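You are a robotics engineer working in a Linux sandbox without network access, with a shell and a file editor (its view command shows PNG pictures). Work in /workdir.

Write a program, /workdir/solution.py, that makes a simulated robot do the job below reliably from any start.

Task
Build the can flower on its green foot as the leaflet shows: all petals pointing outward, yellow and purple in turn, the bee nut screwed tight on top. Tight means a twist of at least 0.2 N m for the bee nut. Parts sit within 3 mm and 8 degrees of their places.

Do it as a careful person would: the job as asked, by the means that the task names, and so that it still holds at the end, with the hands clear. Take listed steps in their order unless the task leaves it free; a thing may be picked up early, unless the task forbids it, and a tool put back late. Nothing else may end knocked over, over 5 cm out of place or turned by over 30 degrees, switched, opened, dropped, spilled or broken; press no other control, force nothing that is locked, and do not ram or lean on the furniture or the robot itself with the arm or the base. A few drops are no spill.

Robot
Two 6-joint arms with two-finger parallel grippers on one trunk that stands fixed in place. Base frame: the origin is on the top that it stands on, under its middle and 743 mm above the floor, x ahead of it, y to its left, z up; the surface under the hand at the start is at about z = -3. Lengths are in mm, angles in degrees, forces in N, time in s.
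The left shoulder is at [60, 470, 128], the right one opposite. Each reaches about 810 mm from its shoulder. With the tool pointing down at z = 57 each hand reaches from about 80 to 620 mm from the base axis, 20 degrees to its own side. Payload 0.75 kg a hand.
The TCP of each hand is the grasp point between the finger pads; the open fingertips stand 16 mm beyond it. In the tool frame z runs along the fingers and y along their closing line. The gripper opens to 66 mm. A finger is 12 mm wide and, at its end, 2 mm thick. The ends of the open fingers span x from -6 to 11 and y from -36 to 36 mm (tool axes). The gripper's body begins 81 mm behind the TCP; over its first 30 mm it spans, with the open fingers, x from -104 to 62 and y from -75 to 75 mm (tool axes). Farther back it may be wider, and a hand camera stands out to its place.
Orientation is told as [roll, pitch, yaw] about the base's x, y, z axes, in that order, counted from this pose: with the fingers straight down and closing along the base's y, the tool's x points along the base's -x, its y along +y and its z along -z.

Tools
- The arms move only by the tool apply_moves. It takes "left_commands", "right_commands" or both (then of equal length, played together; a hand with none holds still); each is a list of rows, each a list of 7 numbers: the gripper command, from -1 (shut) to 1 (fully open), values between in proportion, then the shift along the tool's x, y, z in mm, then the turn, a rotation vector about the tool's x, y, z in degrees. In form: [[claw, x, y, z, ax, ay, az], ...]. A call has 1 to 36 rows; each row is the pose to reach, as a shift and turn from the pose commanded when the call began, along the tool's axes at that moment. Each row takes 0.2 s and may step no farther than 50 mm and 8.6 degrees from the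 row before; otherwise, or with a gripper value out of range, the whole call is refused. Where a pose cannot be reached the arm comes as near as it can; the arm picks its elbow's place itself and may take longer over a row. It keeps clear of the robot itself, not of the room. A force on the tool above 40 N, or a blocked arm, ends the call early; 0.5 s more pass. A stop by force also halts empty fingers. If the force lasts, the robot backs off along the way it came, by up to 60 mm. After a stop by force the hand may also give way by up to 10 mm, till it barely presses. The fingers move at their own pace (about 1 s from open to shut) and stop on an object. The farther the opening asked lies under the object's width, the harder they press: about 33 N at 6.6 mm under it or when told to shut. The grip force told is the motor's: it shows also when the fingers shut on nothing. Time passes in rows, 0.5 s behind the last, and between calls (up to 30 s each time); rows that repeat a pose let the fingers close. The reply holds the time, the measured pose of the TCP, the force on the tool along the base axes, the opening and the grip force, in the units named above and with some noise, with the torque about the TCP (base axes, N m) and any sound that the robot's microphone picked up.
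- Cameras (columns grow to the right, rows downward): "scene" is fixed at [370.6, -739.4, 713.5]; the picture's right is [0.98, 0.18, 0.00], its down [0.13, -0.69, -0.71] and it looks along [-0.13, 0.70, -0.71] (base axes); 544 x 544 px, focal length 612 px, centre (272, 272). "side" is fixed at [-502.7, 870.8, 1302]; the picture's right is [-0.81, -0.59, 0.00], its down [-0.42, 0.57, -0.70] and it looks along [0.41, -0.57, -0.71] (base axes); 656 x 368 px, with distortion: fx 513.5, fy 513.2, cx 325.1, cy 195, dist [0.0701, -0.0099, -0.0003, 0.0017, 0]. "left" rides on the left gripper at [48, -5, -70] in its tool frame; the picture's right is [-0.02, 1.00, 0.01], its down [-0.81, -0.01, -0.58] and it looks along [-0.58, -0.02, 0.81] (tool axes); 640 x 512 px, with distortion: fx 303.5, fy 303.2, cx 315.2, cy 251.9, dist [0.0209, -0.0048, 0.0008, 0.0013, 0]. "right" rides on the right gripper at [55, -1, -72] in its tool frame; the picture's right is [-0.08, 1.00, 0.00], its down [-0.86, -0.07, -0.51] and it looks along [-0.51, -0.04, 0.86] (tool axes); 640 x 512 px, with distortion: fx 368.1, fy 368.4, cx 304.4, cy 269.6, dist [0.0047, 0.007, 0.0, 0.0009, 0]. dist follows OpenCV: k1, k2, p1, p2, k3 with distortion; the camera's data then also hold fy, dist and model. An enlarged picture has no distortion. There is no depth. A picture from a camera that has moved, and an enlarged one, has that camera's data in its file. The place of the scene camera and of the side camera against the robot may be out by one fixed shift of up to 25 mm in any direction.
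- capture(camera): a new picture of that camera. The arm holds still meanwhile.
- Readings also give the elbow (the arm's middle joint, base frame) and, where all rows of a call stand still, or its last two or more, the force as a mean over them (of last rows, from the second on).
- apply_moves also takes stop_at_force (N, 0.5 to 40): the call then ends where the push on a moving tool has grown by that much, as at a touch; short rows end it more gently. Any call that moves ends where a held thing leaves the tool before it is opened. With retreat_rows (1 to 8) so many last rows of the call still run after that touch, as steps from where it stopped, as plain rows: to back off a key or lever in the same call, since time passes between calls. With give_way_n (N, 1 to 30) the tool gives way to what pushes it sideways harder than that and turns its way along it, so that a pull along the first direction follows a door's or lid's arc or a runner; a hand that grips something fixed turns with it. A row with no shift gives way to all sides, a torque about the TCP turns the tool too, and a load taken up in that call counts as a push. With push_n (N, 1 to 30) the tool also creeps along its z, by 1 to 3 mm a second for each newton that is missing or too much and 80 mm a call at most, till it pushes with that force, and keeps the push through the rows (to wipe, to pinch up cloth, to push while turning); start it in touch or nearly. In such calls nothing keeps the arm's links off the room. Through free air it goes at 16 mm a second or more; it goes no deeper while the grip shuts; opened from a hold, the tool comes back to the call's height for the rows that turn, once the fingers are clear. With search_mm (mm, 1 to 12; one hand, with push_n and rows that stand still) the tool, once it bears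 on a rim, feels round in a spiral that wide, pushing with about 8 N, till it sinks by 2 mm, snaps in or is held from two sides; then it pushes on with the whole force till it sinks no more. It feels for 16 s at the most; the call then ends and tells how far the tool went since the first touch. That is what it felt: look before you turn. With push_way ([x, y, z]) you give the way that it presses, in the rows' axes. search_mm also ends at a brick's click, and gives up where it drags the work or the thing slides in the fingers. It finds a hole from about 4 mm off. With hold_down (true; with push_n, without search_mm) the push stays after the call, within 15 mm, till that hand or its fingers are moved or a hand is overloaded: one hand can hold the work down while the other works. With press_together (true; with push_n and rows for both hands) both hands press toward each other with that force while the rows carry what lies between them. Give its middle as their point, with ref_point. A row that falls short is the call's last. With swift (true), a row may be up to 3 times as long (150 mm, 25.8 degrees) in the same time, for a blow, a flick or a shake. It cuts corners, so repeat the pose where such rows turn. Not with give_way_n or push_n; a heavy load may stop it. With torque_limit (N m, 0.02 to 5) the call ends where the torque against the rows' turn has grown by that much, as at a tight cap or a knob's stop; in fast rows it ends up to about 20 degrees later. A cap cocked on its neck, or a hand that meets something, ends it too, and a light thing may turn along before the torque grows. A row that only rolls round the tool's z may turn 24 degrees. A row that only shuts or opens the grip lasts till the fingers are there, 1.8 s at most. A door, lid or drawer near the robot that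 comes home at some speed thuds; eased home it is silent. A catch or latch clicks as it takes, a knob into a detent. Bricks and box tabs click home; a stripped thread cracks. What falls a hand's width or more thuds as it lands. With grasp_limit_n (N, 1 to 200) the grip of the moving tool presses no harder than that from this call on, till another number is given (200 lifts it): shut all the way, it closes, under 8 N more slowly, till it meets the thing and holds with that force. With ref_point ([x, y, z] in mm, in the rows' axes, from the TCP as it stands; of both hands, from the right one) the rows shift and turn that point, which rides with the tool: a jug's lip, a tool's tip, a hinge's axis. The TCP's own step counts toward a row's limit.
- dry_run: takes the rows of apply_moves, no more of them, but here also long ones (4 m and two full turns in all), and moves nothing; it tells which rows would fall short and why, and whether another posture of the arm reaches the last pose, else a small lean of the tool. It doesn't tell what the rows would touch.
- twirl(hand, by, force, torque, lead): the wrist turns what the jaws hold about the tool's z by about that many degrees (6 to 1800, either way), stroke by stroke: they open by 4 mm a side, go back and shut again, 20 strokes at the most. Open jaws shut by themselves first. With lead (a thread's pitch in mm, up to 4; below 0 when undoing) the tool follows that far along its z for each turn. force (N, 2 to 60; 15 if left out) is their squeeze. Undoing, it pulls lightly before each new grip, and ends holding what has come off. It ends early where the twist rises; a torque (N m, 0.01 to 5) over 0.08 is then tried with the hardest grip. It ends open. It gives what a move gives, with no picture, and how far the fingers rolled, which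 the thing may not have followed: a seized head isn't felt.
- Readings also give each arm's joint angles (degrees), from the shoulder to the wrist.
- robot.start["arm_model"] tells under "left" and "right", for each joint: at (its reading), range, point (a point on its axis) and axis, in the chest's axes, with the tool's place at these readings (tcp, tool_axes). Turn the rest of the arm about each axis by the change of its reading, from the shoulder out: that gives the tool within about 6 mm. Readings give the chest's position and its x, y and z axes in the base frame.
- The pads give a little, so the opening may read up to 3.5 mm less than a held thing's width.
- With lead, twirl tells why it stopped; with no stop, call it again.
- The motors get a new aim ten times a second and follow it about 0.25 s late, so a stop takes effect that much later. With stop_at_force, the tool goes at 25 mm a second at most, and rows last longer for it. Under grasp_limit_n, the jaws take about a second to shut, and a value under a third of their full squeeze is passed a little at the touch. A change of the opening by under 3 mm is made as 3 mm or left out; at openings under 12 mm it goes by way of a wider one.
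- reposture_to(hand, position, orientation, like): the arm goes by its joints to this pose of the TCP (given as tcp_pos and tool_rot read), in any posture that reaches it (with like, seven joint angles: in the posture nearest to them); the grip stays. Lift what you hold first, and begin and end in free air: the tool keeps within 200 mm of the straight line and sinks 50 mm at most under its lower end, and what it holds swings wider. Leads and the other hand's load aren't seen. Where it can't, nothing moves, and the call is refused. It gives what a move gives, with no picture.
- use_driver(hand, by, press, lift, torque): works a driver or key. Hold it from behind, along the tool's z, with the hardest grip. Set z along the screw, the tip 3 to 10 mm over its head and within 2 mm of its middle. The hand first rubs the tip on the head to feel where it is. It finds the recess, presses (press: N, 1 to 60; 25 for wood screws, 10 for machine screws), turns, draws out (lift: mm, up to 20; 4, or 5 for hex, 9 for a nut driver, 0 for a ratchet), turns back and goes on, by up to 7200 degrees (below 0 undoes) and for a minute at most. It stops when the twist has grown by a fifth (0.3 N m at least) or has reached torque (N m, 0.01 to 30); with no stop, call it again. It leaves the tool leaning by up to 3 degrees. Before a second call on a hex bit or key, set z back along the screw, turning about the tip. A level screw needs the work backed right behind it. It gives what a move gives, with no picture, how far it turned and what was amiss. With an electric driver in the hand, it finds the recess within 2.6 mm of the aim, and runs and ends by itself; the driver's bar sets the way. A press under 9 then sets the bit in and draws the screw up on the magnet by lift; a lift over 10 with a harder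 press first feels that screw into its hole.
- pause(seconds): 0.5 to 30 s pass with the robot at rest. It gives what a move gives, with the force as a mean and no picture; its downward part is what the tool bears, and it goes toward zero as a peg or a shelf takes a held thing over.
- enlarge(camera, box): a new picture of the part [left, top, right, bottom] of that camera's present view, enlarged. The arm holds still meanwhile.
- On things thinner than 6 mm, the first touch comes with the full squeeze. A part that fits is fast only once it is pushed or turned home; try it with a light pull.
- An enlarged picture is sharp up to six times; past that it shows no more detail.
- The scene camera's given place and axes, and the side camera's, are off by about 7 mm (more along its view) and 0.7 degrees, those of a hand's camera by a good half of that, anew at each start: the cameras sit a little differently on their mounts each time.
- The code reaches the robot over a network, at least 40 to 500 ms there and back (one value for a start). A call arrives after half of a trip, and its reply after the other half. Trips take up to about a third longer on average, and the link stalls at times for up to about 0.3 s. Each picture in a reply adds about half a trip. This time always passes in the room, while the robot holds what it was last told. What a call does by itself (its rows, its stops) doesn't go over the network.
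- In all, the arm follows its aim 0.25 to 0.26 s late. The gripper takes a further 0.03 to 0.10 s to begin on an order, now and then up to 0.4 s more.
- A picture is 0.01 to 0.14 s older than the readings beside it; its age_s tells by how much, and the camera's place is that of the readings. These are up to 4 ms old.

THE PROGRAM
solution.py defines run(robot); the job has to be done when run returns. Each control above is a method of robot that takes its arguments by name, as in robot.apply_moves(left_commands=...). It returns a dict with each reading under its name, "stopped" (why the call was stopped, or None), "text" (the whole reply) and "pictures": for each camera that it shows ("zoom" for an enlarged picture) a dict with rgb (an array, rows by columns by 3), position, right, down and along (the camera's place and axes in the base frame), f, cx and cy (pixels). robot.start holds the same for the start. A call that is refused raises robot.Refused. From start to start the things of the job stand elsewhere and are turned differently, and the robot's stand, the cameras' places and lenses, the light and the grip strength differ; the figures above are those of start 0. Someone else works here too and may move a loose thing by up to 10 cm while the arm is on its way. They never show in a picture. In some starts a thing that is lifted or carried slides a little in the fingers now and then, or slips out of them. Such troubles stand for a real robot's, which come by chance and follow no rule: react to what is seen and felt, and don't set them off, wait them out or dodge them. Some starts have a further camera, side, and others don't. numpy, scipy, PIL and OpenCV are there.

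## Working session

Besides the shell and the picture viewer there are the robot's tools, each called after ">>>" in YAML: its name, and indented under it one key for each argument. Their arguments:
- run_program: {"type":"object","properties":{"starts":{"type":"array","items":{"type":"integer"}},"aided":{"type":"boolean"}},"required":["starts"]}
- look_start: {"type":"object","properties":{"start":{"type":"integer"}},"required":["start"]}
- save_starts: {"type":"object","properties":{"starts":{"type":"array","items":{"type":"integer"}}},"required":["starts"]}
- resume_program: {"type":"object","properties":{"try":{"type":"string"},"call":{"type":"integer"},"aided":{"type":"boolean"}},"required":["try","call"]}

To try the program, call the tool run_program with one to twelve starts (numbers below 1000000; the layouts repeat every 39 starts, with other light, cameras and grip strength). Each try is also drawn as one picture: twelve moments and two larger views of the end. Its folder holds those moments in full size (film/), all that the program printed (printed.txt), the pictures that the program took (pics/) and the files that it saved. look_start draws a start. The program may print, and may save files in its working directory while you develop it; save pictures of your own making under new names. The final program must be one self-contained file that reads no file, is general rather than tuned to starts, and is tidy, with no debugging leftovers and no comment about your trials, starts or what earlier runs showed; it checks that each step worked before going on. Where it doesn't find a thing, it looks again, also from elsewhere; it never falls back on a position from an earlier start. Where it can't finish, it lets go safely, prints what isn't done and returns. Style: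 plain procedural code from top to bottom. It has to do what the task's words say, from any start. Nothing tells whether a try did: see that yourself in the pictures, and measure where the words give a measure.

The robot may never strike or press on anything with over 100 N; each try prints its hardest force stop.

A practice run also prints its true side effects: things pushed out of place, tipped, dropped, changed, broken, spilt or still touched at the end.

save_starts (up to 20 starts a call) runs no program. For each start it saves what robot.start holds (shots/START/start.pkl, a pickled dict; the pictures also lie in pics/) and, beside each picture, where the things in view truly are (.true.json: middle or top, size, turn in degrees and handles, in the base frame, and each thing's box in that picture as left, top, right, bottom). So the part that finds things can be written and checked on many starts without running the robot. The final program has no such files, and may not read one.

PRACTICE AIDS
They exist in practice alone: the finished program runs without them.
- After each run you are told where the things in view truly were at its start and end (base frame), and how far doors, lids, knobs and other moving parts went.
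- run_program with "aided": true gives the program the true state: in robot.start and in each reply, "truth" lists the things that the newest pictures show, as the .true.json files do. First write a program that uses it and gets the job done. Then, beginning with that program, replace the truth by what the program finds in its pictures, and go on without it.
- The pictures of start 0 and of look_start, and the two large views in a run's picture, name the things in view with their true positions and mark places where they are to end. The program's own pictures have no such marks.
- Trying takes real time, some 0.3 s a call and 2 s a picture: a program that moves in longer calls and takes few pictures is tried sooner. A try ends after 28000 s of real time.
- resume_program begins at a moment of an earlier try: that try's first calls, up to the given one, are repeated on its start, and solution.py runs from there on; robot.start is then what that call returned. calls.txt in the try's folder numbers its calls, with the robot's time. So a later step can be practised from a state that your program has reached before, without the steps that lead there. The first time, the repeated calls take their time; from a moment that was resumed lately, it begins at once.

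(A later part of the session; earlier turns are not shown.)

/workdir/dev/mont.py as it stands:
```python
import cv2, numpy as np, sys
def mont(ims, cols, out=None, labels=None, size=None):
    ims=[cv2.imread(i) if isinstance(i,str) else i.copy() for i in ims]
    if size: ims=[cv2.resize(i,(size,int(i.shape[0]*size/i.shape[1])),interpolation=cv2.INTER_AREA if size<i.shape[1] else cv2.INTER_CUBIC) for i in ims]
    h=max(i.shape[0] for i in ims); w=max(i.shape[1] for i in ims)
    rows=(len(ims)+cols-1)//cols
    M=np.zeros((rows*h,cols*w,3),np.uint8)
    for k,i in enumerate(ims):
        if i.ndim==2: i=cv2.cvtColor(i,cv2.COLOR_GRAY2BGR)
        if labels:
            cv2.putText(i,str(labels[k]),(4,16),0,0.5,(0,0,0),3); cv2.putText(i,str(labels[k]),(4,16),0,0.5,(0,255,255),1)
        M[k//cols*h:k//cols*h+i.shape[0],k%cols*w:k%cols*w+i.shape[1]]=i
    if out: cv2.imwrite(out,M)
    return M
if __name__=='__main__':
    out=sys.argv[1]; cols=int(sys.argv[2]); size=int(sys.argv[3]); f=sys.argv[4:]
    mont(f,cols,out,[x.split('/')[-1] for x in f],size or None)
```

View /workdir/view/scenes0.png

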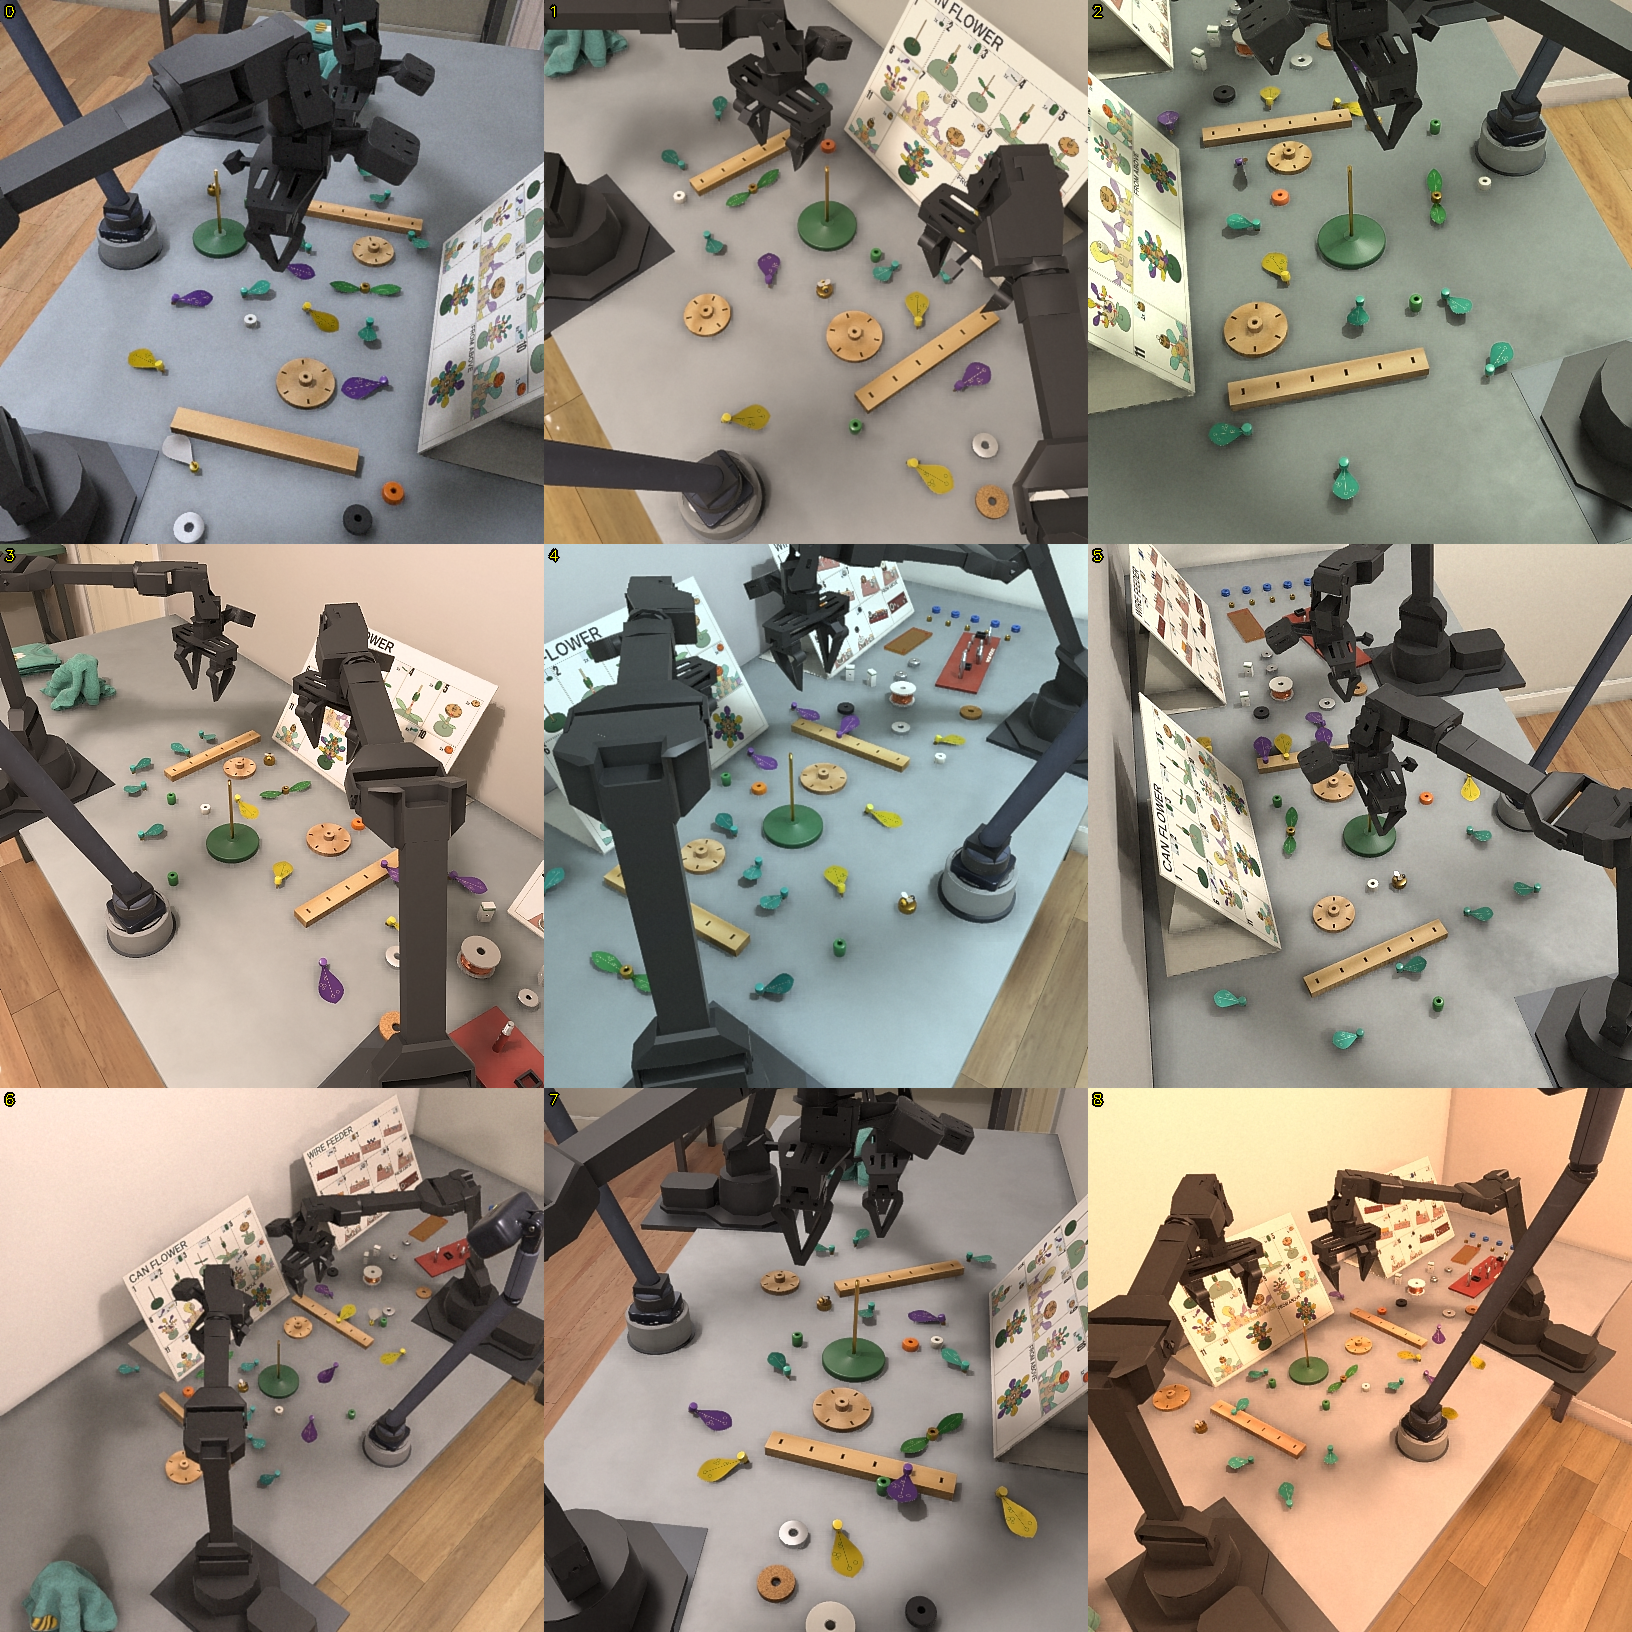

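```bash
cd /workdir && cat > dev/truth.py <<'E'
import json, glob
def things(k):
    out={}
    for f in glob.glob(f'/workdir/shots/{k}/pics/*.true.json'):
        for t in json.load(open(f))['things']:
            out[(t['name'],tuple(t.get('centre',t.get('top'))))]=t
    return list(out.values())
E
python3 - <<'E'
import sys; sys.path.insert(0,'dev')
from truth import *
import collections, numpy as np
by=collections.defaultdict(list)
for k in range(42):
    T=things(k)
    for t in T: by[t['name']].append((k,t))
    print(k,len(T),end='; ')
print()
for n,l in by.items():
    c=np.array([t['centre'] for k,t in l]); s=np.array([t['size'] for k,t in l])
    print(n,len(l),c.min(0),c.max(0),s.min(0),s.max(0), sorted(collections.Counter([t['tilt'] for k,t in l]).items()), set(a for k,t in l for a in t))
for k,t in by['flower foot']: print(k,t['centre'],t['size'],t['foot_top_z'], [ (t['name'],t['tilt'],t['foot_top_z']) for t in things(k) if t['tilt']>30])
E
```

```text
0 16; 1 16; 2 16; 3 16; 4 16; 5 16; 6 16; 7 16; 8 16; 9 16; 10 16; 11 16; 12 16; 13 16; 14 16; 15 16; 16 16; 17 16; 18 16; 19 16; 20 16; 21 16; 22 16; 23 16; 24 16; 25 16; 26 16; 27 16; 28 16; 29 16; 30 16; 31 16; 32 16; 33 16; 34 16; 35 16; 36 16; 37 16; 38 16; 39 16; 40 16; 41 16; 
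flower foot 42 [  97. -116.   62.] [383. 281.  75.] [ 92.  92. 141.] [100. 100. 153.] [(0, 42)] {'box', 'name', 'centre', 'yaw', 'size', 'foot_top_z', 'tilt'}
long stem bead 84 [  14. -345.    1.] [538. 438.  11.] [17. 17. 20.] [18. 18. 22.] [(0, 84)] {'box', 'name', 'centre', 'yaw', 'size', 'foot_top_z', 'tilt'}
pair of leaves 42 [ 148. -184.   -4.] [509. 401.   6.] [111.  22.  11.] [120.  24.  12.] [(0, 42)] {'box', 'name', 'centre', 'yaw', 'size', 'foot_top_z', 'tilt'}
large slotted disc 42 [  88. -235.    1.] [475. 355.  11.] [78. 78. 20.] [84. 84. 22.] [(0, 42)] {'box', 'name', 'centre', 'yaw', 'size', 'foot_top_z', 'tilt'}
spacer bead 42 [  70. -250.   -3.] [522. 606.   7.] [18. 18. 13.] [20. 20. 14.] [(0, 42)] {'box', 'name', 'centre', 'yaw', 'size', 'foot_top_z', 'tilt'}
small slotted disc 42 [ 125. -214.    1.] [461. 412.  11.] [67. 67. 20.] [72. 72. 22.] [(0, 42)] {'box', 'name', 'centre', 'yaw', 'size', 'foot_top_z', 'tilt'}
domed bead 42 [  60. -428.   -4.] [519. 371.   6.] [26. 26. 11.] [28. 28. 12.] [(0, 42)] {'box', 'name', 'centre', 'yaw', 'size', 'foot_top_z', 'tilt'}
large petal 252 [  18. -415.   -7.] [621. 235.  19.] [63. 34. 24.] [68. 37. 26.] [(0, 22), (6, 1), (8, 2), (23, 209), (90, 7), (175, 11)] {'box', 'name', 'centre', 'yaw', 'size', 'foot_top_z', 'tilt'}
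small petal 84 [  65. -123.    1.] [671. 647.  16.] [47. 27. 20.] [51. 29. 22.] [(0, 81), (90, 3)] {'box', 'name', 'centre', 'yaw', 'size', 'foot_top_z', 'tilt'}
0 [148.0, 49.0, 71.0] [97.0, 97.0, 149.0] [-3.0, 145.0] [('large petal', 175, [-9.0, 22.0])]
1 [383.0, 240.0, 73.0] [97.0, 97.0, 148.0] [-1.0, 147.0] []
2 [290.0, 106.0, 71.0] [95.0, 95.0, 145.0] [-1.0, 143.0] [('large petal', 90, [-14.0, 39.0])]
3 [234.0, 51.0, 75.0] [100.0, 100.0, 153.0] [-1.0, 152.0] []
4 [298.0, 56.0, 66.0] [97.0, 97.0, 149.0] [-9.0, 140.0] []
5 [301.0, -7.0, 74.0] [98.0, 98.0, 149.0] [0.0, 149.0] []
6 [304.0, 9.0, 74.0] [100.0, 100.0, 152.0] [-2.0, 150.0] [('large petal', 175, [-8.0, 24.0])]
7 [319.0, -37.0, 73.0] [99.0, 99.0, 150.0] [-2.0, 148.0] []
8 [330.0, 31.0, 72.0] [96.0, 96.0, 147.0] [-2.0, 146.0] []
9 [349.0, -6.0, 70.0] [94.0, 94.0, 144.0] [-2.0, 142.0] [('small petal', 90, [-11.0, 28.0])]
10 [302.0, -41.0, 75.0] [99.0, 99.0, 152.0] [-1.0, 151.0] []
11 [289.0, 24.0, 70.0] [98.0, 98.0, 150.0] [-5.0, 144.0] [('large petal', 175, [-12.0, 20.0])]
12 [303.0, 162.0, 71.0] [95.0, 95.0, 144.0] [-1.0, 144.0] []
13 [328.0, -21.0, 68.0] [97.0, 97.0, 148.0] [-6.0, 142.0] []
14 [274.0, 45.0, 62.0] [92.0, 92.0, 141.0] [-9.0, 132.0] []
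15 [363.0, -35.0, 69.0] [95.0, 95.0, 145.0] [-3.0, 141.0] [('large petal', 90, [-16.0, 37.0]), ('large petal', 175, [-9.0, 21.0])]
16 [308.0, 66.0, 67.0] [98.0, 98.0, 150.0] [-8.0, 142.0] [('large petal', 90, [-21.0, 33.0])]
17 [276.0, -6.0, 65.0] [93.0, 93.0, 141.0] [-6.0, 136.0] []
18 [352.0, 19.0, 70.0] [95.0, 95.0, 144.0] [-3.0, 142.0] []
19 [169.0, 148.0, 72.0] [96.0, 96.0, 147.0] [-1.0, 146.0] [('large petal', 90, [-14.0, 40.0])]
20 [341.0, 109.0, 67.0] [92.0, 92.0, 141.0] [-4.0, 138.0] [('small petal', 90, [-12.0, 26.0])]
21 [283.0, 115.0, 69.0] [95.0, 95.0, 144.0] [-3.0, 141.0] [('small petal', 90, [-12.0, 28.0])]
22 [348.0, 81.0, 72.0] [97.0, 97.0, 148.0] [-2.0, 146.0] [('large petal', 90, [-15.0, 39.0]), ('large petal', 175, [-8.0, 23.0])]
23 [272.0, 11.0, 74.0] [97.0, 97.0, 149.0] [-1.0, 148.0] [('large petal', 175, [-7.0, 25.0])]
24 [211.0, 85.0, 74.0] [97.0, 97.0, 149.0] [0.0, 149.0] []
25 [334.0, -116.0, 67.0] [93.0, 93.0, 142.0] [-4.0, 139.0] []
26 [314.0, 30.0, 72.0] [97.0, 97.0, 148.0] [-2.0, 146.0] [('large petal', 175, [-8.0, 23.0])]
27 [335.0, -16.0, 69.0] [94.0, 94.0, 143.0] [-3.0, 140.0] [('large petal', 90, [-15.0, 37.0]), ('large petal', 175, [-8.0, 22.0])]
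28 [340.0, 56.0, 68.0] [98.0, 98.0, 149.0] [-7.0, 143.0] [('large petal', 175, [-13.0, 19.0]), ('large petal', 175, [-13.0, 19.0])]
29 [378.0, 0.0, 68.0] [93.0, 93.0, 143.0] [-3.0, 139.0] []
30 [308.0, -5.0, 69.0] [93.0, 93.0, 142.0] [-2.0, 140.0] []
31 [342.0, 34.0, 72.0] [94.0, 94.0, 143.0] [0.0, 143.0] []
32 [97.0, 103.0, 69.0] [96.0, 96.0, 146.0] [-5.0, 142.0] []
33 [304.0, -20.0, 68.0] [93.0, 93.0, 142.0] [-3.0, 139.0] []
34 [245.0, -44.0, 72.0] [97.0, 97.0, 147.0] [-1.0, 146.0] []
35 [337.0, 33.0, 65.0] [98.0, 98.0, 149.0] [-9.0, 140.0] []
36 [311.0, -9.0, 71.0] [94.0, 94.0, 143.0] [-1.0, 142.0] []
37 [294.0, -9.0, 69.0] [96.0, 96.0, 147.0] [-4.0, 142.0] []
38 [343.0, 281.0, 65.0] [94.0, 94.0, 143.0] [-6.0, 137.0] []
39 [148.0, 49.0, 71.0] [97.0, 97.0, 149.0] [-3.0, 145.0] [('large petal', 175, [-9.0, 22.0])]
40 [383.0, 240.0, 73.0] [97.0, 97.0, 148.0] [-1.0, 147.0] []
41 [290.0, 106.0, 71.0] [95.0, 95.0, 145.0] [-1.0, 143.0] [('large petal', 90, [-14.0, 39.0])]
```

```bash
cd /workdir && python3 - <<'E'
import pickle, numpy as np
from scipy.spatial.transform import Rotation as Ro
np.set_printoptions(precision=2,suppress=True)
for k in range(0,42,2):
    d=pickle.load(open(f'shots/{k}/start.pkl','rb'))
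    s=''
    for h in ('left','right'):
        R=Ro.from_euler('xyz',d[h+'_tool_rot'],degrees=True).as_matrix()@np.diag([-1,1,-1.])
        p=d['pictures'][h]
        s+=f" {R.T@(p['position']-d[h+'_tcp_pos'])} {R.T@p['along']} {R.T@p['right']} |"
    print(k,s)
E
cat > solution.py <<'E'
import numpy as np, time, os, sys
from scipy.spatial.transform import Rotation as Ro
R0=np.diag([-1.,1,-1])
def run(robot):
    print(os.getcwd(), os.listdir('.'), sys.version, os.cpu_count(), os.path.exists('/workdir/dev'))
    print([a for a in dir(robot) if not a.startswith('_')])
    t=time.time()
    for box in ([330,0,544,214],[290,60,430,200],[380,110,520,250],[400,10,544,154],[330,0,450,120]):
        r=robot.enlarge(camera='scene',box=box)
        print(time.time()-t, r['text'], {k:(v if k!='rgb' else v.shape) for k,v in r['pictures']['zoom'].items()})
    for box in ([530,10,637,117],[360,120,467,227],[440,140,547,247],[360,190,467,297],[390,0,530,112],[200,90,307,197]):
        r=robot.enlarge(camera='right',box=box)
        print(time.time()-t, r['text'], {k:(v if k!='rgb' else v.shape) for k,v in r['pictures']['zoom'].items()})
    r=robot.capture(camera='right'); print(time.time()-t, r['text'], list(r))
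    r=robot.apply_moves(right_commands=[[1,0,0,-20,0,0,0]]); print(time.time()-t, r['text'], list(r), list(r['pictures']))
    r=robot.pause(seconds=0.5); print(time.time()-t, r['text'], list(r), list(r['pictures']))
    r=robot.dry_run(right_commands=[[1,-800,0,-20,0,0,0]]); print(time.time()-t, r['text'], list(r))
E
```

```text
0  [ 47.89  -6.43 -70.21] [-0.58 -0.02  0.81] [-0.02  1.    0.01] | [ 54.37  -0.81 -73.53] [-0.51 -0.04  0.86] [-0.08  1.    0.  ] |
2  [ 47.57  -5.91 -68.38] [-0.64  0.01  0.77] [0.04 1.   0.02] | [ 48.41   8.78 -70.93] [-0.61  0.02  0.79] [ 0.03  1.   -0.01] |
4  [ 51.83  -3.44 -69.51] [-0.57  0.06  0.82] [ 0.03  1.   -0.05] | [ 50.01   8.16 -71.02] [-0.56 -0.09  0.82] [-0.17  0.99 -0.01] |
6  [ 45.48  -2.06 -66.83] [-0.61  0.06  0.79] [ 0.    1.   -0.07] | [ 47.89  -1.95 -74.29] [-0.61 -0.09  0.79] [-0.14  0.99  0.01] |
8  [ 46.42   0.76 -68.41] [-0.5   0.02  0.86] [ 0.03  1.   -0.01] | [ 49.5    5.96 -70.87] [-0.65 -0.    0.76] [-0.05  1.   -0.04] |
10  [ 53.4   -2.83 -70.28] [-0.63  0.03  0.77] [0.09 1.   0.03] | [ 52.75  -0.6  -71.45] [-0.63 -0.03  0.77] [-0.    1.    0.04] |
12  [ 43.52  -9.72 -68.13] [-0.62  0.01  0.78] [0.11 0.99 0.08] | [ 52.07   0.6  -74.48] [-0.52  0.02  0.85] [-0.02  1.   -0.03] |
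14  [ 46.17  -4.64 -66.77] [-0.52  0.06  0.85] [-0.    1.   -0.07] | [ 47.41  -0.86 -70.28] [-0.59  0.    0.81] [-0.04  1.   -0.03] |
16  [ 49.8   -1.26 -71.07] [-0.57  0.08  0.82] [ 0.1   0.99 -0.02] | [ 56.49   7.35 -73.77] [-0.53 -0.02  0.85] [-0.05  1.   -0.01] |
18  [ 46.06  -9.31 -67.64] [-0.51  0.04  0.86] [0.08 1.   0.  ] | [ 52.13  -1.23 -71.54] [-0.63 -0.08  0.78] [-0.15  0.99 -0.02] |
20  [ 52.16  -9.41 -71.82] [-0.53  0.08  0.84] [ 0.15  0.99 -0.  ] | [ 54.87  -1.53 -73.02] [-0.52 -0.07  0.85] [-0.15  0.99 -0.  ] |
22  [ 52.46  -4.25 -72.89] [-0.54  0.08  0.84] [0.17 0.99 0.02] | [ 52.71   8.66 -72.68] [-0.53 -0.04  0.85] [-0.01  1.    0.04] |
24  [ 45.1   -1.69 -66.95] [-0.5   0.09  0.86] [0.18 0.98 0.  ] | [ 45.5    2.36 -68.67] [-0.5   0.01  0.86] [0.04 1.   0.01] |
26  [ 50.89 -10.19 -69.43] [-0.54 -0.02  0.84] [-0.04  1.   -0.  ] | [ 44.6    4.25 -70.19] [-0.56 -0.01  0.83] [0.   1.   0.02] |
28  [ 45.78  -2.78 -66.87] [-0.64  0.01  0.77] [0.09 0.99 0.06] | [ 46.22   1.49 -69.54] [-0.51 -0.05  0.86] [-0.09  1.    0.01] |
30  [ 45.14  -8.69 -67.34] [-0.51  0.08  0.85] [0.16 0.99 0.  ] | [ 49.3    3.19 -74.34] [-0.64 -0.04  0.77] [-0.1   0.99 -0.04] |
32  [ 48.34  -2.61 -69.75] [-0.51 -0.02  0.86] [-0.02  1.    0.01] | [ 49.25   2.86 -72.24] [-0.52  0.03  0.85] [-0.02  1.   -0.05] |
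34  [ 46.67  -7.85 -69.53] [-0.54 -0.    0.84] [0.02 1.   0.01] | [ 49.53  -2.58 -68.66] [-0.6  -0.07  0.8 ] [-0.13  0.99 -0.01] |
36  [ 46.65  -6.89 -66.82] [-0.54 -0.04  0.84] [0.04 1.   0.07] | [ 53.8    5.32 -72.69] [-0.61 -0.01  0.79] [-0.07  1.   -0.05] |
38  [ 44.62  -2.22 -68.75] [-0.62  0.09  0.78] [ 0.02  1.   -0.1 ] | [ 47.42   8.11 -72.84] [-0.56  0.02  0.83] [-0.09  0.99 -0.08] |
40  [ 51.72   1.75 -70.79] [-0.51  0.05  0.86] [0.1  0.99 0.01] | [ 48.34   8.1  -71.02] [-0.52  0.    0.86] [-0.08  1.   -0.05] |
```

>>> run_program:
  starts: [1]
  aided: true

```text
start 1: the program ran to its end; ended at 3 s after 15 calls; force stops 0; side effects: none; picture: runs/005_start1/film.png
truly, at the start (base frame, mm): flower foot middle [383.0, 240.0, 73.0], turned -94.0 degrees; long stem bead middle [190.0, -42.0, 10.0], turned 39.0 degrees; pair of leaves middle [338.0, 381.0, 5.0], turned -178.0 degrees; long stem bead middle [401.0, 143.0, 10.0], turned -24.0 degrees; large slotted disc middle [282.0, 61.0, 10.0], turned 6.0 degrees; spacer bead middle [233.0, 445.0, 6.0], turned 99.0 degrees; small slotted disc middle [139.0, 231.0, 10.0], turned 94.0 degrees; domed bead middle [499.0, 371.0, 5.0], turned -84.0 degrees; large petal middle [223.0, -149.0, 1.0], turned -68.0 degrees; large petal middle [259.0, 235.0, 1.0], turned 53.0 degrees; large petal middle [86.0, 66.0, 1.0], turned -32.0 degrees; large petal middle [489.0, -116.0, 1.0], turned 12.0 degrees; large petal middle [384.0, 33.0, 1.0], turned 45.0 degrees; large petal middle [362.0, -95.0, 1.0], turned -5.0 degrees; small petal middle [270.0, 517.0, 9.0], turned 102.0 degrees; small petal middle [405.0, 570.0, 9.0], turned 48.0 degrees
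truly, at the end (base frame, mm): flower foot middle [383.0, 240.0, 73.0], turned -94.0 degrees; long stem bead middle [190.0, -42.0, 10.0], turned 39.0 degrees; pair of leaves middle [338.0, 381.0, 5.0], turned -178.0 degrees; long stem bead middle [401.0, 143.0, 10.0], turned -24.0 degrees; large slotted disc middle [282.0, 61.0, 10.0], turned 6.0 degrees; spacer bead middle [233.0, 445.0, 6.0], turned 99.0 degrees; small slotted disc middle [139.0, 231.0, 10.0], turned 94.0 degrees; domed bead middle [499.0, 371.0, 5.0], turned -84.0 degrees; large petal middle [223.0, -149.0, 1.0], turned -68.0 degrees; large petal middle [259.0, 235.0, 1.0], turned 53.0 degrees; large petal middle [86.0, 66.0, 1.0], turned -32.0 degrees; large petal middle [489.0, -116.0, 1.0], turned 12.0 degrees; large petal middle [384.0, 33.0, 1.0], turned 45.0 degrees; large petal middle [362.0, -95.0, 1.0], turned -5.0 degrees; small petal middle [270.0, 517.0, 9.0], turned 102.0 degrees; small petal middle [405.0, 570.0, 9.0], turned 48.0 degrees
 [0.9, -1.3, 1.2]
left_ft_torque: [0.08, 0.08, 0.0]
left_finger_gap: 66.0
left_gripper_force: 0.1
left_joint angles: [38.0, -3.9, 0.0, 97.3, 0.2, 87.5, 37.6]
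left_elbow: [91.0, 446.1, 431.0]
right_tcp_pos: [349.3, -44.3, 234.9]
right_tool_rot: [-0.5, 0.2, -0.1]
right_ft_force: [-10.2, -16.4, -8.3]
right_ft_torque: [0.21, -0.09, 0.05]
right_finger_gap: 66.0
right_gripper_force: 0.0
right_joint angles: [55.8, 40.6, 0.0, 26.3, -0.1, 113.7, 55.8]
right_elbow: [195.0, -271.1, 317.0]
right joints allow a turn about the tool's z of: [120.0, -230.0]
chest position: [0.0, -0.0, 128.1]
chest axes: [[1.0, 0.0, 0.0], [0.0, 1.0, 0.0], [0.0, 0.0, 1.0]] ['stopped', 'text', 't', 'left_tcp_pos', 'left_tool_rot', 'left_ft_force', 'left_ft_torque', 'left_finger_gap', 'left_gripper_force', 'left_joint angles', 'left_elbow', 'right_tcp_pos', 'right_tool_rot', 'right_ft_force', 'right_ft_torque', 'right_finger_gap', 'right_gripper_force', 'right_joint angles', 'right_elbow', "right joints allow a turn about the tool's z of", 'chest position', 'chest axes', 'truth', 'pictures'] []
7.761881113052368 t: 2.9
left_tcp_pos: [323.9, 263.1, 214.0]
left_tool_rot: [0.4, 0.7, -0.3]
left_ft_force: [0.7, -0.3, 1.1]
left_mean force: [1.13, -0.66, 0.96]
left_ft_torque: [0.12, 0.12, -0.01]
left_finger_gap: 66.0
left_gripper_force: 0.1
left_joint angles: [38.0, -3.9, 0.0, 97.3, 0.2, 87.5, 37.6]
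left_elbow: [91.0, 446.1, 431.0]
right_tcp_pos: [349.3, -44.4, 234.7]
right_tool_rot: [-0.6, 0.3, -0.1]
right_ft_force: [-11.7, -16.2, -10.1]
right_mean force: [-11.3, -16.9, -9.43]
right_ft_torque: [0.31, -0.16, 0.06]
right_finger_gap: 66.0
right_gripper_force: 0.0
right_joint angles: [55.8, 40.7, 0.0, 26.1, -0.1, 113.8, 55.8]
right_elbow: [195.0, -271.0, 316.0]
chest position: [0.0, -0.0, 128.1]
chest axes: [[1.0, 0.0, 0.0], [0.0, 1.0, 0.0], [0.0, 0.0, 1.0]] ['stopped', 'text', 't', 'left_tcp_pos', 'left_tool_rot', 'left_ft_force', 'left_mean force', 'left_ft_torque', 'left_finger_gap', 'left_gripper_force', 'left_joint angles', 'left_elbow', 'right_tcp_pos', 'right_tool_rot', 'right_ft_force', 'right_mean force', 'right_ft_torque', 'right_finger_gap', 'right_gripper_force', 'right_joint angles', 'right_elbow', 'chest position', 'chest axes', 'truth', 'pictures'] []
7.926631689071655 right hand would fall short: row 1 (row 1: the arm is stretched; short by 791.0 mm and 0.0 degrees; no clear posture reaches the last pose from here) ['stopped', 'text', 'right hand would fall short', 'truth', 'pictures']
```

```bash
cd /workdir && ls -R runs/005_start1 | head -60; head -c 3500 runs/005_start1/printed.txt; cat runs/005_start1/calls.txt; python3 dev/mont.py view/a.png 3 0 runs/005_start1/pics/*zoom*.png
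```

```text
runs/005_start1:
calls.txt
film
film.png
pics
printed.txt
solution.py

runs/005_start1/film:
00_0s.png
01_0s.png
02_0s.png
03_0s.png
04_0s.png
05_0s.png
06_3s.png
07_3s.png
08_3s.png
09_3s.png
10_3s.png
11_3s.png

runs/005_start1/pics:
000_left.json
000_left.png
000_right.json
000_right.png
000_scene.json
000_scene.png
000_side.json
000_side.png
001_zoom.json
001_zoom.png
002_zoom.json
002_zoom.png
003_zoom.json
003_zoom.png
004_zoom.json
004_zoom.png
005_zoom.json
005_zoom.png
006_zoom.json
006_zoom.png
007_zoom.json
007_zoom.png
008_zoom.json
008_zoom.png
009_zoom.json
009_zoom.png
010_zoom.json
010_zoom.png
011_zoom.json
011_zoom.png
012_right.json
012_right.png
/workdir/runs/005_start1 ['.link', 'solution.py', 'printed.txt', 'pics'] 3.13.15 (main, Aug  5 2026, 12:25:43) [GCC 15.3.0] 2 True
['Refused', 'start']
0.6357135772705078 2.54 times; it has an f, cx and cy of its own {'position': array([ -16.2, -233.8,  843.6]), 'right': array([ 0.7595, -0.6505,  0.    ]), 'down': array([-0.5483, -0.6403, -0.5379]), 'along': array([ 0.3499,  0.4086, -0.843 ]), 'f': 1637.1, 'cx': -147.4, 'cy': 691.4, 'age_s': 0.042, 'rgb': (544, 544, 3)}
1.114722728729248 3.89 times; it has an f, cx and cy of its own {'position': array([ -16.2, -233.8,  843.6]), 'right': array([ 0.7595, -0.6505,  0.    ]), 'down': array([-0.5483, -0.6403, -0.5379]), 'along': array([ 0.3499,  0.4086, -0.843 ]), 'f': 2502.4, 'cx': -69.9, 'cy': 823.8, 'age_s': 0.022, 'rgb': (544, 544, 3)}
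1.5803635120391846 3.89 times; it has an f, cx and cy of its own {'position': array([ -16.2, -233.8,  843.6]), 'right': array([ 0.7595, -0.6505,  0.    ]), 'down': array([-0.5483, -0.6403, -0.5379]), 'along': array([ 0.3499,  0.4086, -0.843 ]), 'f': 2502.4, 'cx': -419.7, 'cy': 629.5, 'age_s': 0.046, 'rgb': (544, 544, 3)}
2.0401647090911865 3.78 times; it has an f, cx and cy of its own {'position': array([ -16.2, -233.8,  843.6]), 'right': array([ 0.7595, -0.6505,  0.    ]), 'down': array([-0.5483, -0.6403, -0.5379]), 'along': array([ 0.3499,  0.4086, -0.843 ]), 'f': 2432.9, 'cx': -483.6, 'cy': 989.8, 'age_s': 0.036, 'rgb': (544, 544, 3)}
2.457732677459717 4.53 times; it has an f, cx and cy of its own {'position': array([ -16.2, -233.8,  843.6]), 'right': array([ 0.7595, -0.6505,  0.    ]), 'down': array([-0.5483, -0.6403, -0.5379]), 'along': array([ 0.3499,  0.4086, -0.843 ]), 'f': 2919.5, 'cx': -262.9, 'cy': 1233.1, 'age_s': 0.017, 'rgb': (544, 544, 3)}
2.9806888103485107 4.80 times; it has an f, cx and cy of its own {'position': array([298.4, -41.8, 281.9]), 'right': array([ 0.1215,  0.9911, -0.0557]), 'down': array([ 0.8118, -0.0669,  0.5802]), 'along': array([ 0.5712, -0.1157, -0.8126]), 'f': 1512.2, 'cx': -977.8, 'cy': 1182.1, 'age_s': 0.018, 'rgb': (512, 640, 3)}
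3.513291835784912 4.78 times; it has an f, cx and cy of its own {'position': array([298.4, -41.8, 281.9]), 'right': array([ 0.1215,  0.9911, -0.0557]), 'down': array([ 0.8118, -0.067 ,  0.5802]), 'along': array([ 0.5712, -0.1157, -0.8126]), 'f': 1506.3, 'cx': -216.3, 'cy': 656.5, 'age_s': 0.042, 'rgb': (512, 640, 3)}
4.0174720287323 4.79 times; it has an f, cx and cy of its own {'position': array([298.4, -41.6, 281.7]), 'right': array([ 0.1214,  0.991 , -0.0561]), 'down': array([ 0.8118, -0.0666,  0.5801]), 'along': array([ 0.5712, -0.1159, -0.8126]), 'f': 1508.7, 'cx': -597.4, 'cy': 561.1, 'age_s': 0.022, 'rgb': (512, 640, 3)}
4.604859828948975 4.79 times; it has an f, cx and cy of its own {'position': array([298.4, -41.6, 281.7]), 'right': array([ 0.1214,  0.991 , -0.0561]), 'down': array([ 0.8118, -0.0666,  0.5801]), 'along': array([ 0.5712, -0.1159, -0.8126]), 'f': 1507.5, 'cx': -216.7, 'cy': 321.6, 'age_s': 0.046, 'rgb': (512, 640, 3)}
5.218152284622192 4.57 times; it has an f, cx and cy of its own {'position': array([298.4, -41.6, 281.7]), 'right': array([ 0.1214,  0.991 , -0.0561]), 'down': array([ 0.8118, -0.0666,  0.5801]), 'along': array([ 0.5712, -0.1159, -0.8126]), 'f': 1439.5, 'cx': -402.1, 'cy': 1174.5, 'age_s': 0.026, 'rgb': (512, 640, 3)}
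5.731377363204956 4.78 times; it has an f, cx and cy of its own {'position': array([298.4, -41.6, 281.7]), 'right': array([ 0.1214,  0.991 1 0.1 s enlarge
2 0.2 s enlarge
3 0.2 s enlarge
4 0.3 s enlarge
5 0.4 s enlarge
6 0.5 s enlarge
7 0.6 s enlarge
8 0.7 s enlarge
9 0.8 s enlarge
10 0.8 s enlarge
11 0.9 s enlarge
12 1.0 s capture
13 1.8 s apply_moves
14 2.9 s pause
15 2.9 s dry_run
```

View /workdir/view/a.png

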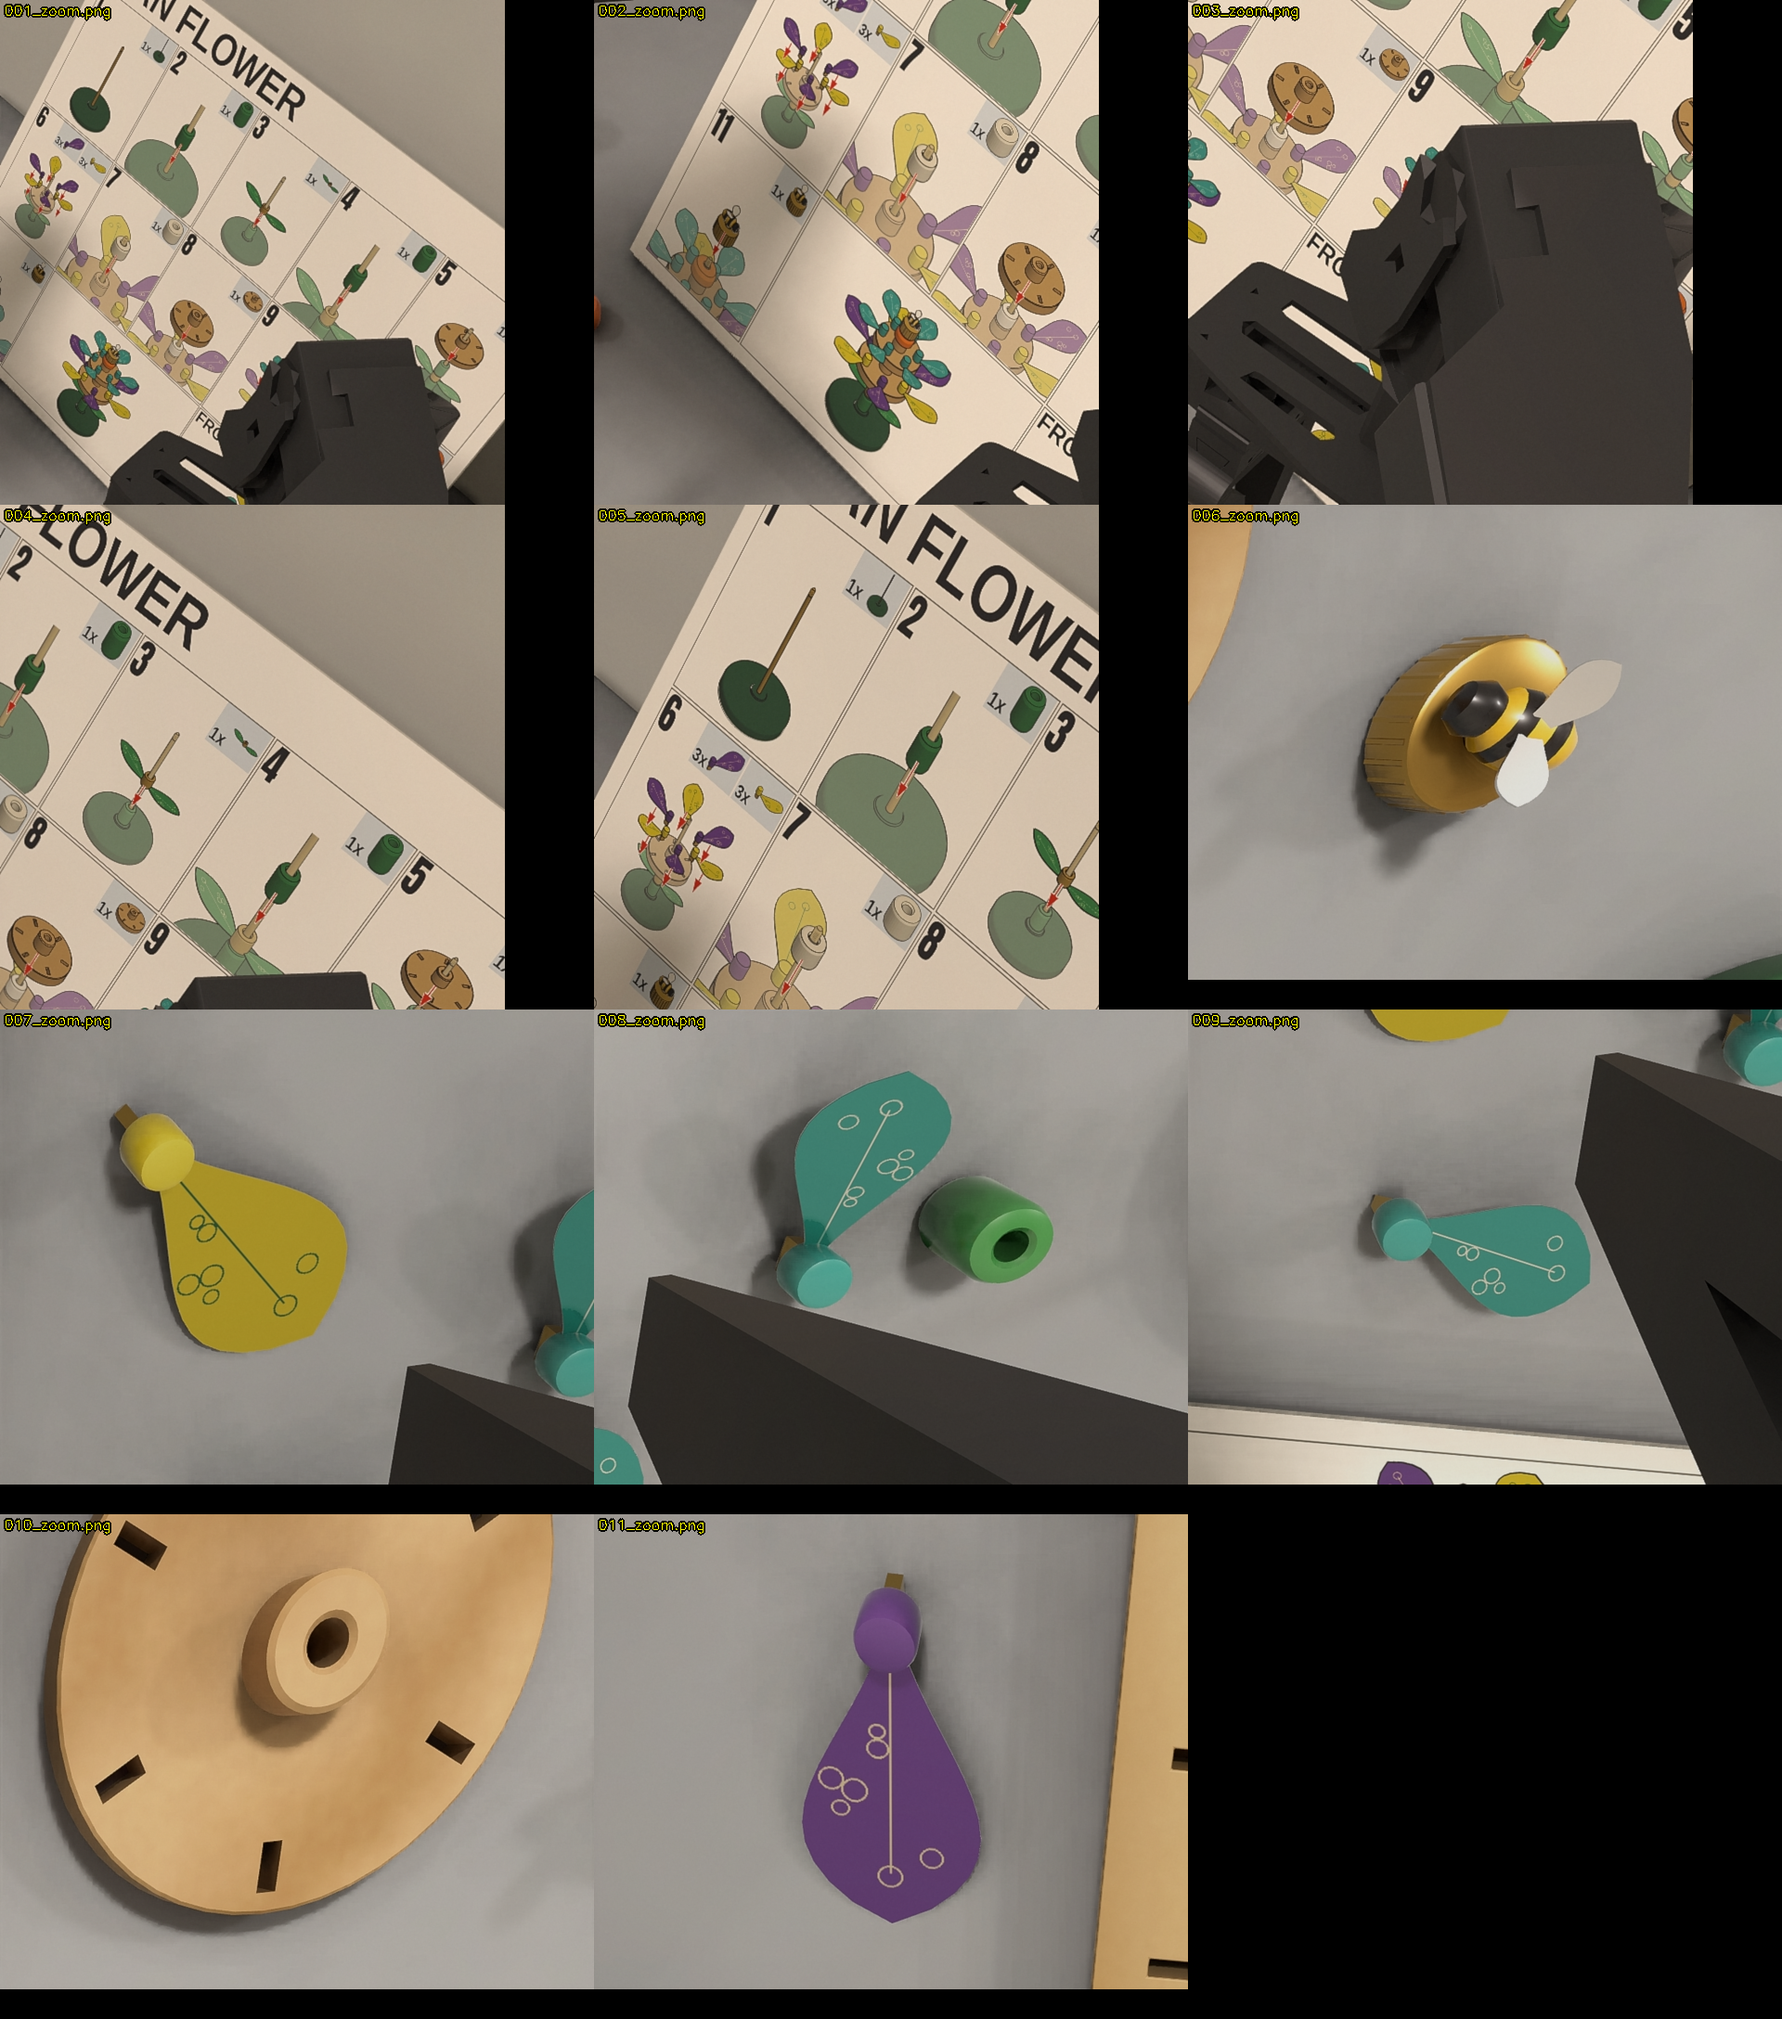

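```bash
cd /workdir
cat > dev/lib0.py <<'E'
import numpy as np, pickle, time
from scipy.spatial.transform import Rotation as Ro
np.set_printoptions(precision=2,suppress=True,linewidth=200)
R0=np.diag([-1.,1,-1])
def T_(R=np.eye(3),p=(0,0,0)):
    T=np.eye(4); T[:3,:3]=R; T[:3,3]=p; return T
def rv(v): return Ro.from_rotvec(np.radians(v)).as_matrix()
def lg(R): return np.degrees(Ro.from_matrix(R).as_rotvec())
def pose(p,rpy): return T_(Ro.from_euler('xyz',rpy,degrees=True).as_matrix()@R0,p)
inv=np.linalg.inv
J=[0,1,3,4,5,6]
class Kin:
    def __init__(s,start,h):
        m=start['arm_model'][h]; s.q0=np.array(m['at'])[J]; s.pt=np.array(m['point'])[J]+[0,0,128]; s.ax=np.array(m['axis'])[J]; s.ax/=np.linalg.norm(s.ax,axis=1)[:,None]
        s.T0=T_(Ro.from_matrix(np.array(m['tool_axes']).T).as_matrix(),np.array(m['tcp'])+[0,0,128]); s.rng=np.array(m['range'])[J]
    def fk(s,q,jac=False):
        T=np.eye(4); A=[];P=[]
        for i in range(6):
            A.append(T[:3,:3]@s.ax[i]); P.append(T[:3,:3]@s.pt[i]+T[:3,3])
            R=rv(s.ax[i]*(q[i]-s.q0[i])); T=T@T_(R,s.pt[i]-R@s.pt[i])
        T=T@s.T0
        if not jac: return T
        A=np.array(A);P=np.array(P)
        return T,np.vstack([np.radians(np.cross(A,T[:3,3]-P).T),A.T])
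    def ik(s,T,q):
        q=np.array(q,float)
        for i in range(40):
            F,Jm=s.fk(q,True); e=np.r_[T[:3,3]-F[:3,3],lg(T[:3,:3]@F[:3,:3].T)]
            d=np.linalg.solve(Jm,e); q+=d*min(1,20/(abs(d).max()+1e-9))
            if abs(d).max()<1e-4: break
        return q
class Bot:
    def __init__(s,robot):
        s.r=robot; s.last=robot.start; s.log=[]; s.npic=0
        s.kin={h:Kin(robot.start,h) for h in('left','right')}
        s.cmd={h:s.meas(h) for h in('left','right')}
        s.log.append(('start',None,{k:v for k,v in robot.start.items() if k!='pictures'},dict(s.cmd)))
    def meas(s,h): return pose(s.last[h+'_tcp_pos'],s.last[h+'_tool_rot'])
    def q(s,h): return np.array(s.last[h+'_joint angles'])[J]
    def call(s,name,**k):
        t=time.time(); r=getattr(s.r,name)(**k); s.dt=time.time()-t
        if 'left_tcp_pos' in r: s.last=r
        d={a:b for a,b in r.items() if a!='pictures'}
        if r.get('pictures'):
            s.npic+=1; d['pictures']={c:{a:b for a,b in p.items() if a!='rgb'} for c,p in r['pictures'].items()}; d['npic']=s.npic
            d['q']={h:s.q(h) for h in ('left','right')}
        s.log.append((name,k,d,dict(s.cmd))); return r
    def rows(s,h,Ts,claw,**k):
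        for i in range(0,len(Ts),36):
            B=inv(s.cmd[h]); rows=[]
            for T in Ts[i:i+36]:
                D=B@T; rows.append([float(claw)]+[float(x) for x in np.r_[D[:3,3],lg(D[:3,:3])]])
            s.cmd[h]=T.copy()
            r=s.call('apply_moves',**{h+'_commands':rows},**k)
            if r['stopped']: print('STOPPED',r['stopped']); break
        return r
    def line(s,A,B,mm=35,deg=8):
        w=lg(A[:3,:3].T@B[:3,:3]); d=B[:3,3]-A[:3,3]
        n=max(1,int(np.ceil(max(np.linalg.norm(w)/deg,np.linalg.norm(d)/mm))))
        return [T_(A[:3,:3]@rv(w*i/n),A[:3,3]+d*i/n) for i in range(1,n+1)]
    def go(s,h,T,claw=1,hold=0,mm=35,deg=8,**k):
        return s.rows(h,s.line(s.cmd[h],T,mm,deg)+[T]*hold,claw,**k)
    def save(s): pickle.dump(s.log,open('log.pkl','wb'))
E
cat > solution.py <<'E'
import sys; sys.path.insert(0,'/workdir/dev')
from lib0 import *
def run(robot):
    b=Bot(robot); h='right'; K=b.kin[h]
    def show(tag):
        qc=K.ik(b.cmd[h],b.q(h))
        print(tag,'t',b.last['t'],'%.1f'%b.dt,'err',b.meas(h)[:3,3]-b.cmd[h][:3,3],'dq',b.q(h)-qc,'F',np.array(b.last[h+'_ft_force']))
    P=pose([320,-120,130],[0,0,0])
    b.go(h,P); show('go'); print(K.fk(b.q(h))-b.meas(h))
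    for i in range(3): b.call('pause',seconds=1); show('pause')
    b.call('pause',seconds=5); show('pause5')
    q0=K.ik(P,b.q(h))
    for sgn in (1,-1):
        b.go(h,K.fk(q0+sgn*3),hold=2); show('far%d'%sgn)
        for a in (2.75,2.5,2.25,2,1.75,1.5,1.25,1,0.9,0.8,0.7,0.6,0.5,0):
            b.go(h,K.fk(q0+sgn*a)); show('a %.2f'%(sgn*a))
    for sgn in (1,-1):
        b.go(h,K.fk(q0+sgn*3),hold=2)
        b.rows(h,[K.fk(q0+(-1)**i*1.5*(1-i/14)) for i in range(15)],1); show('dither')
    b.save()
E
```

```text
(no output)
```

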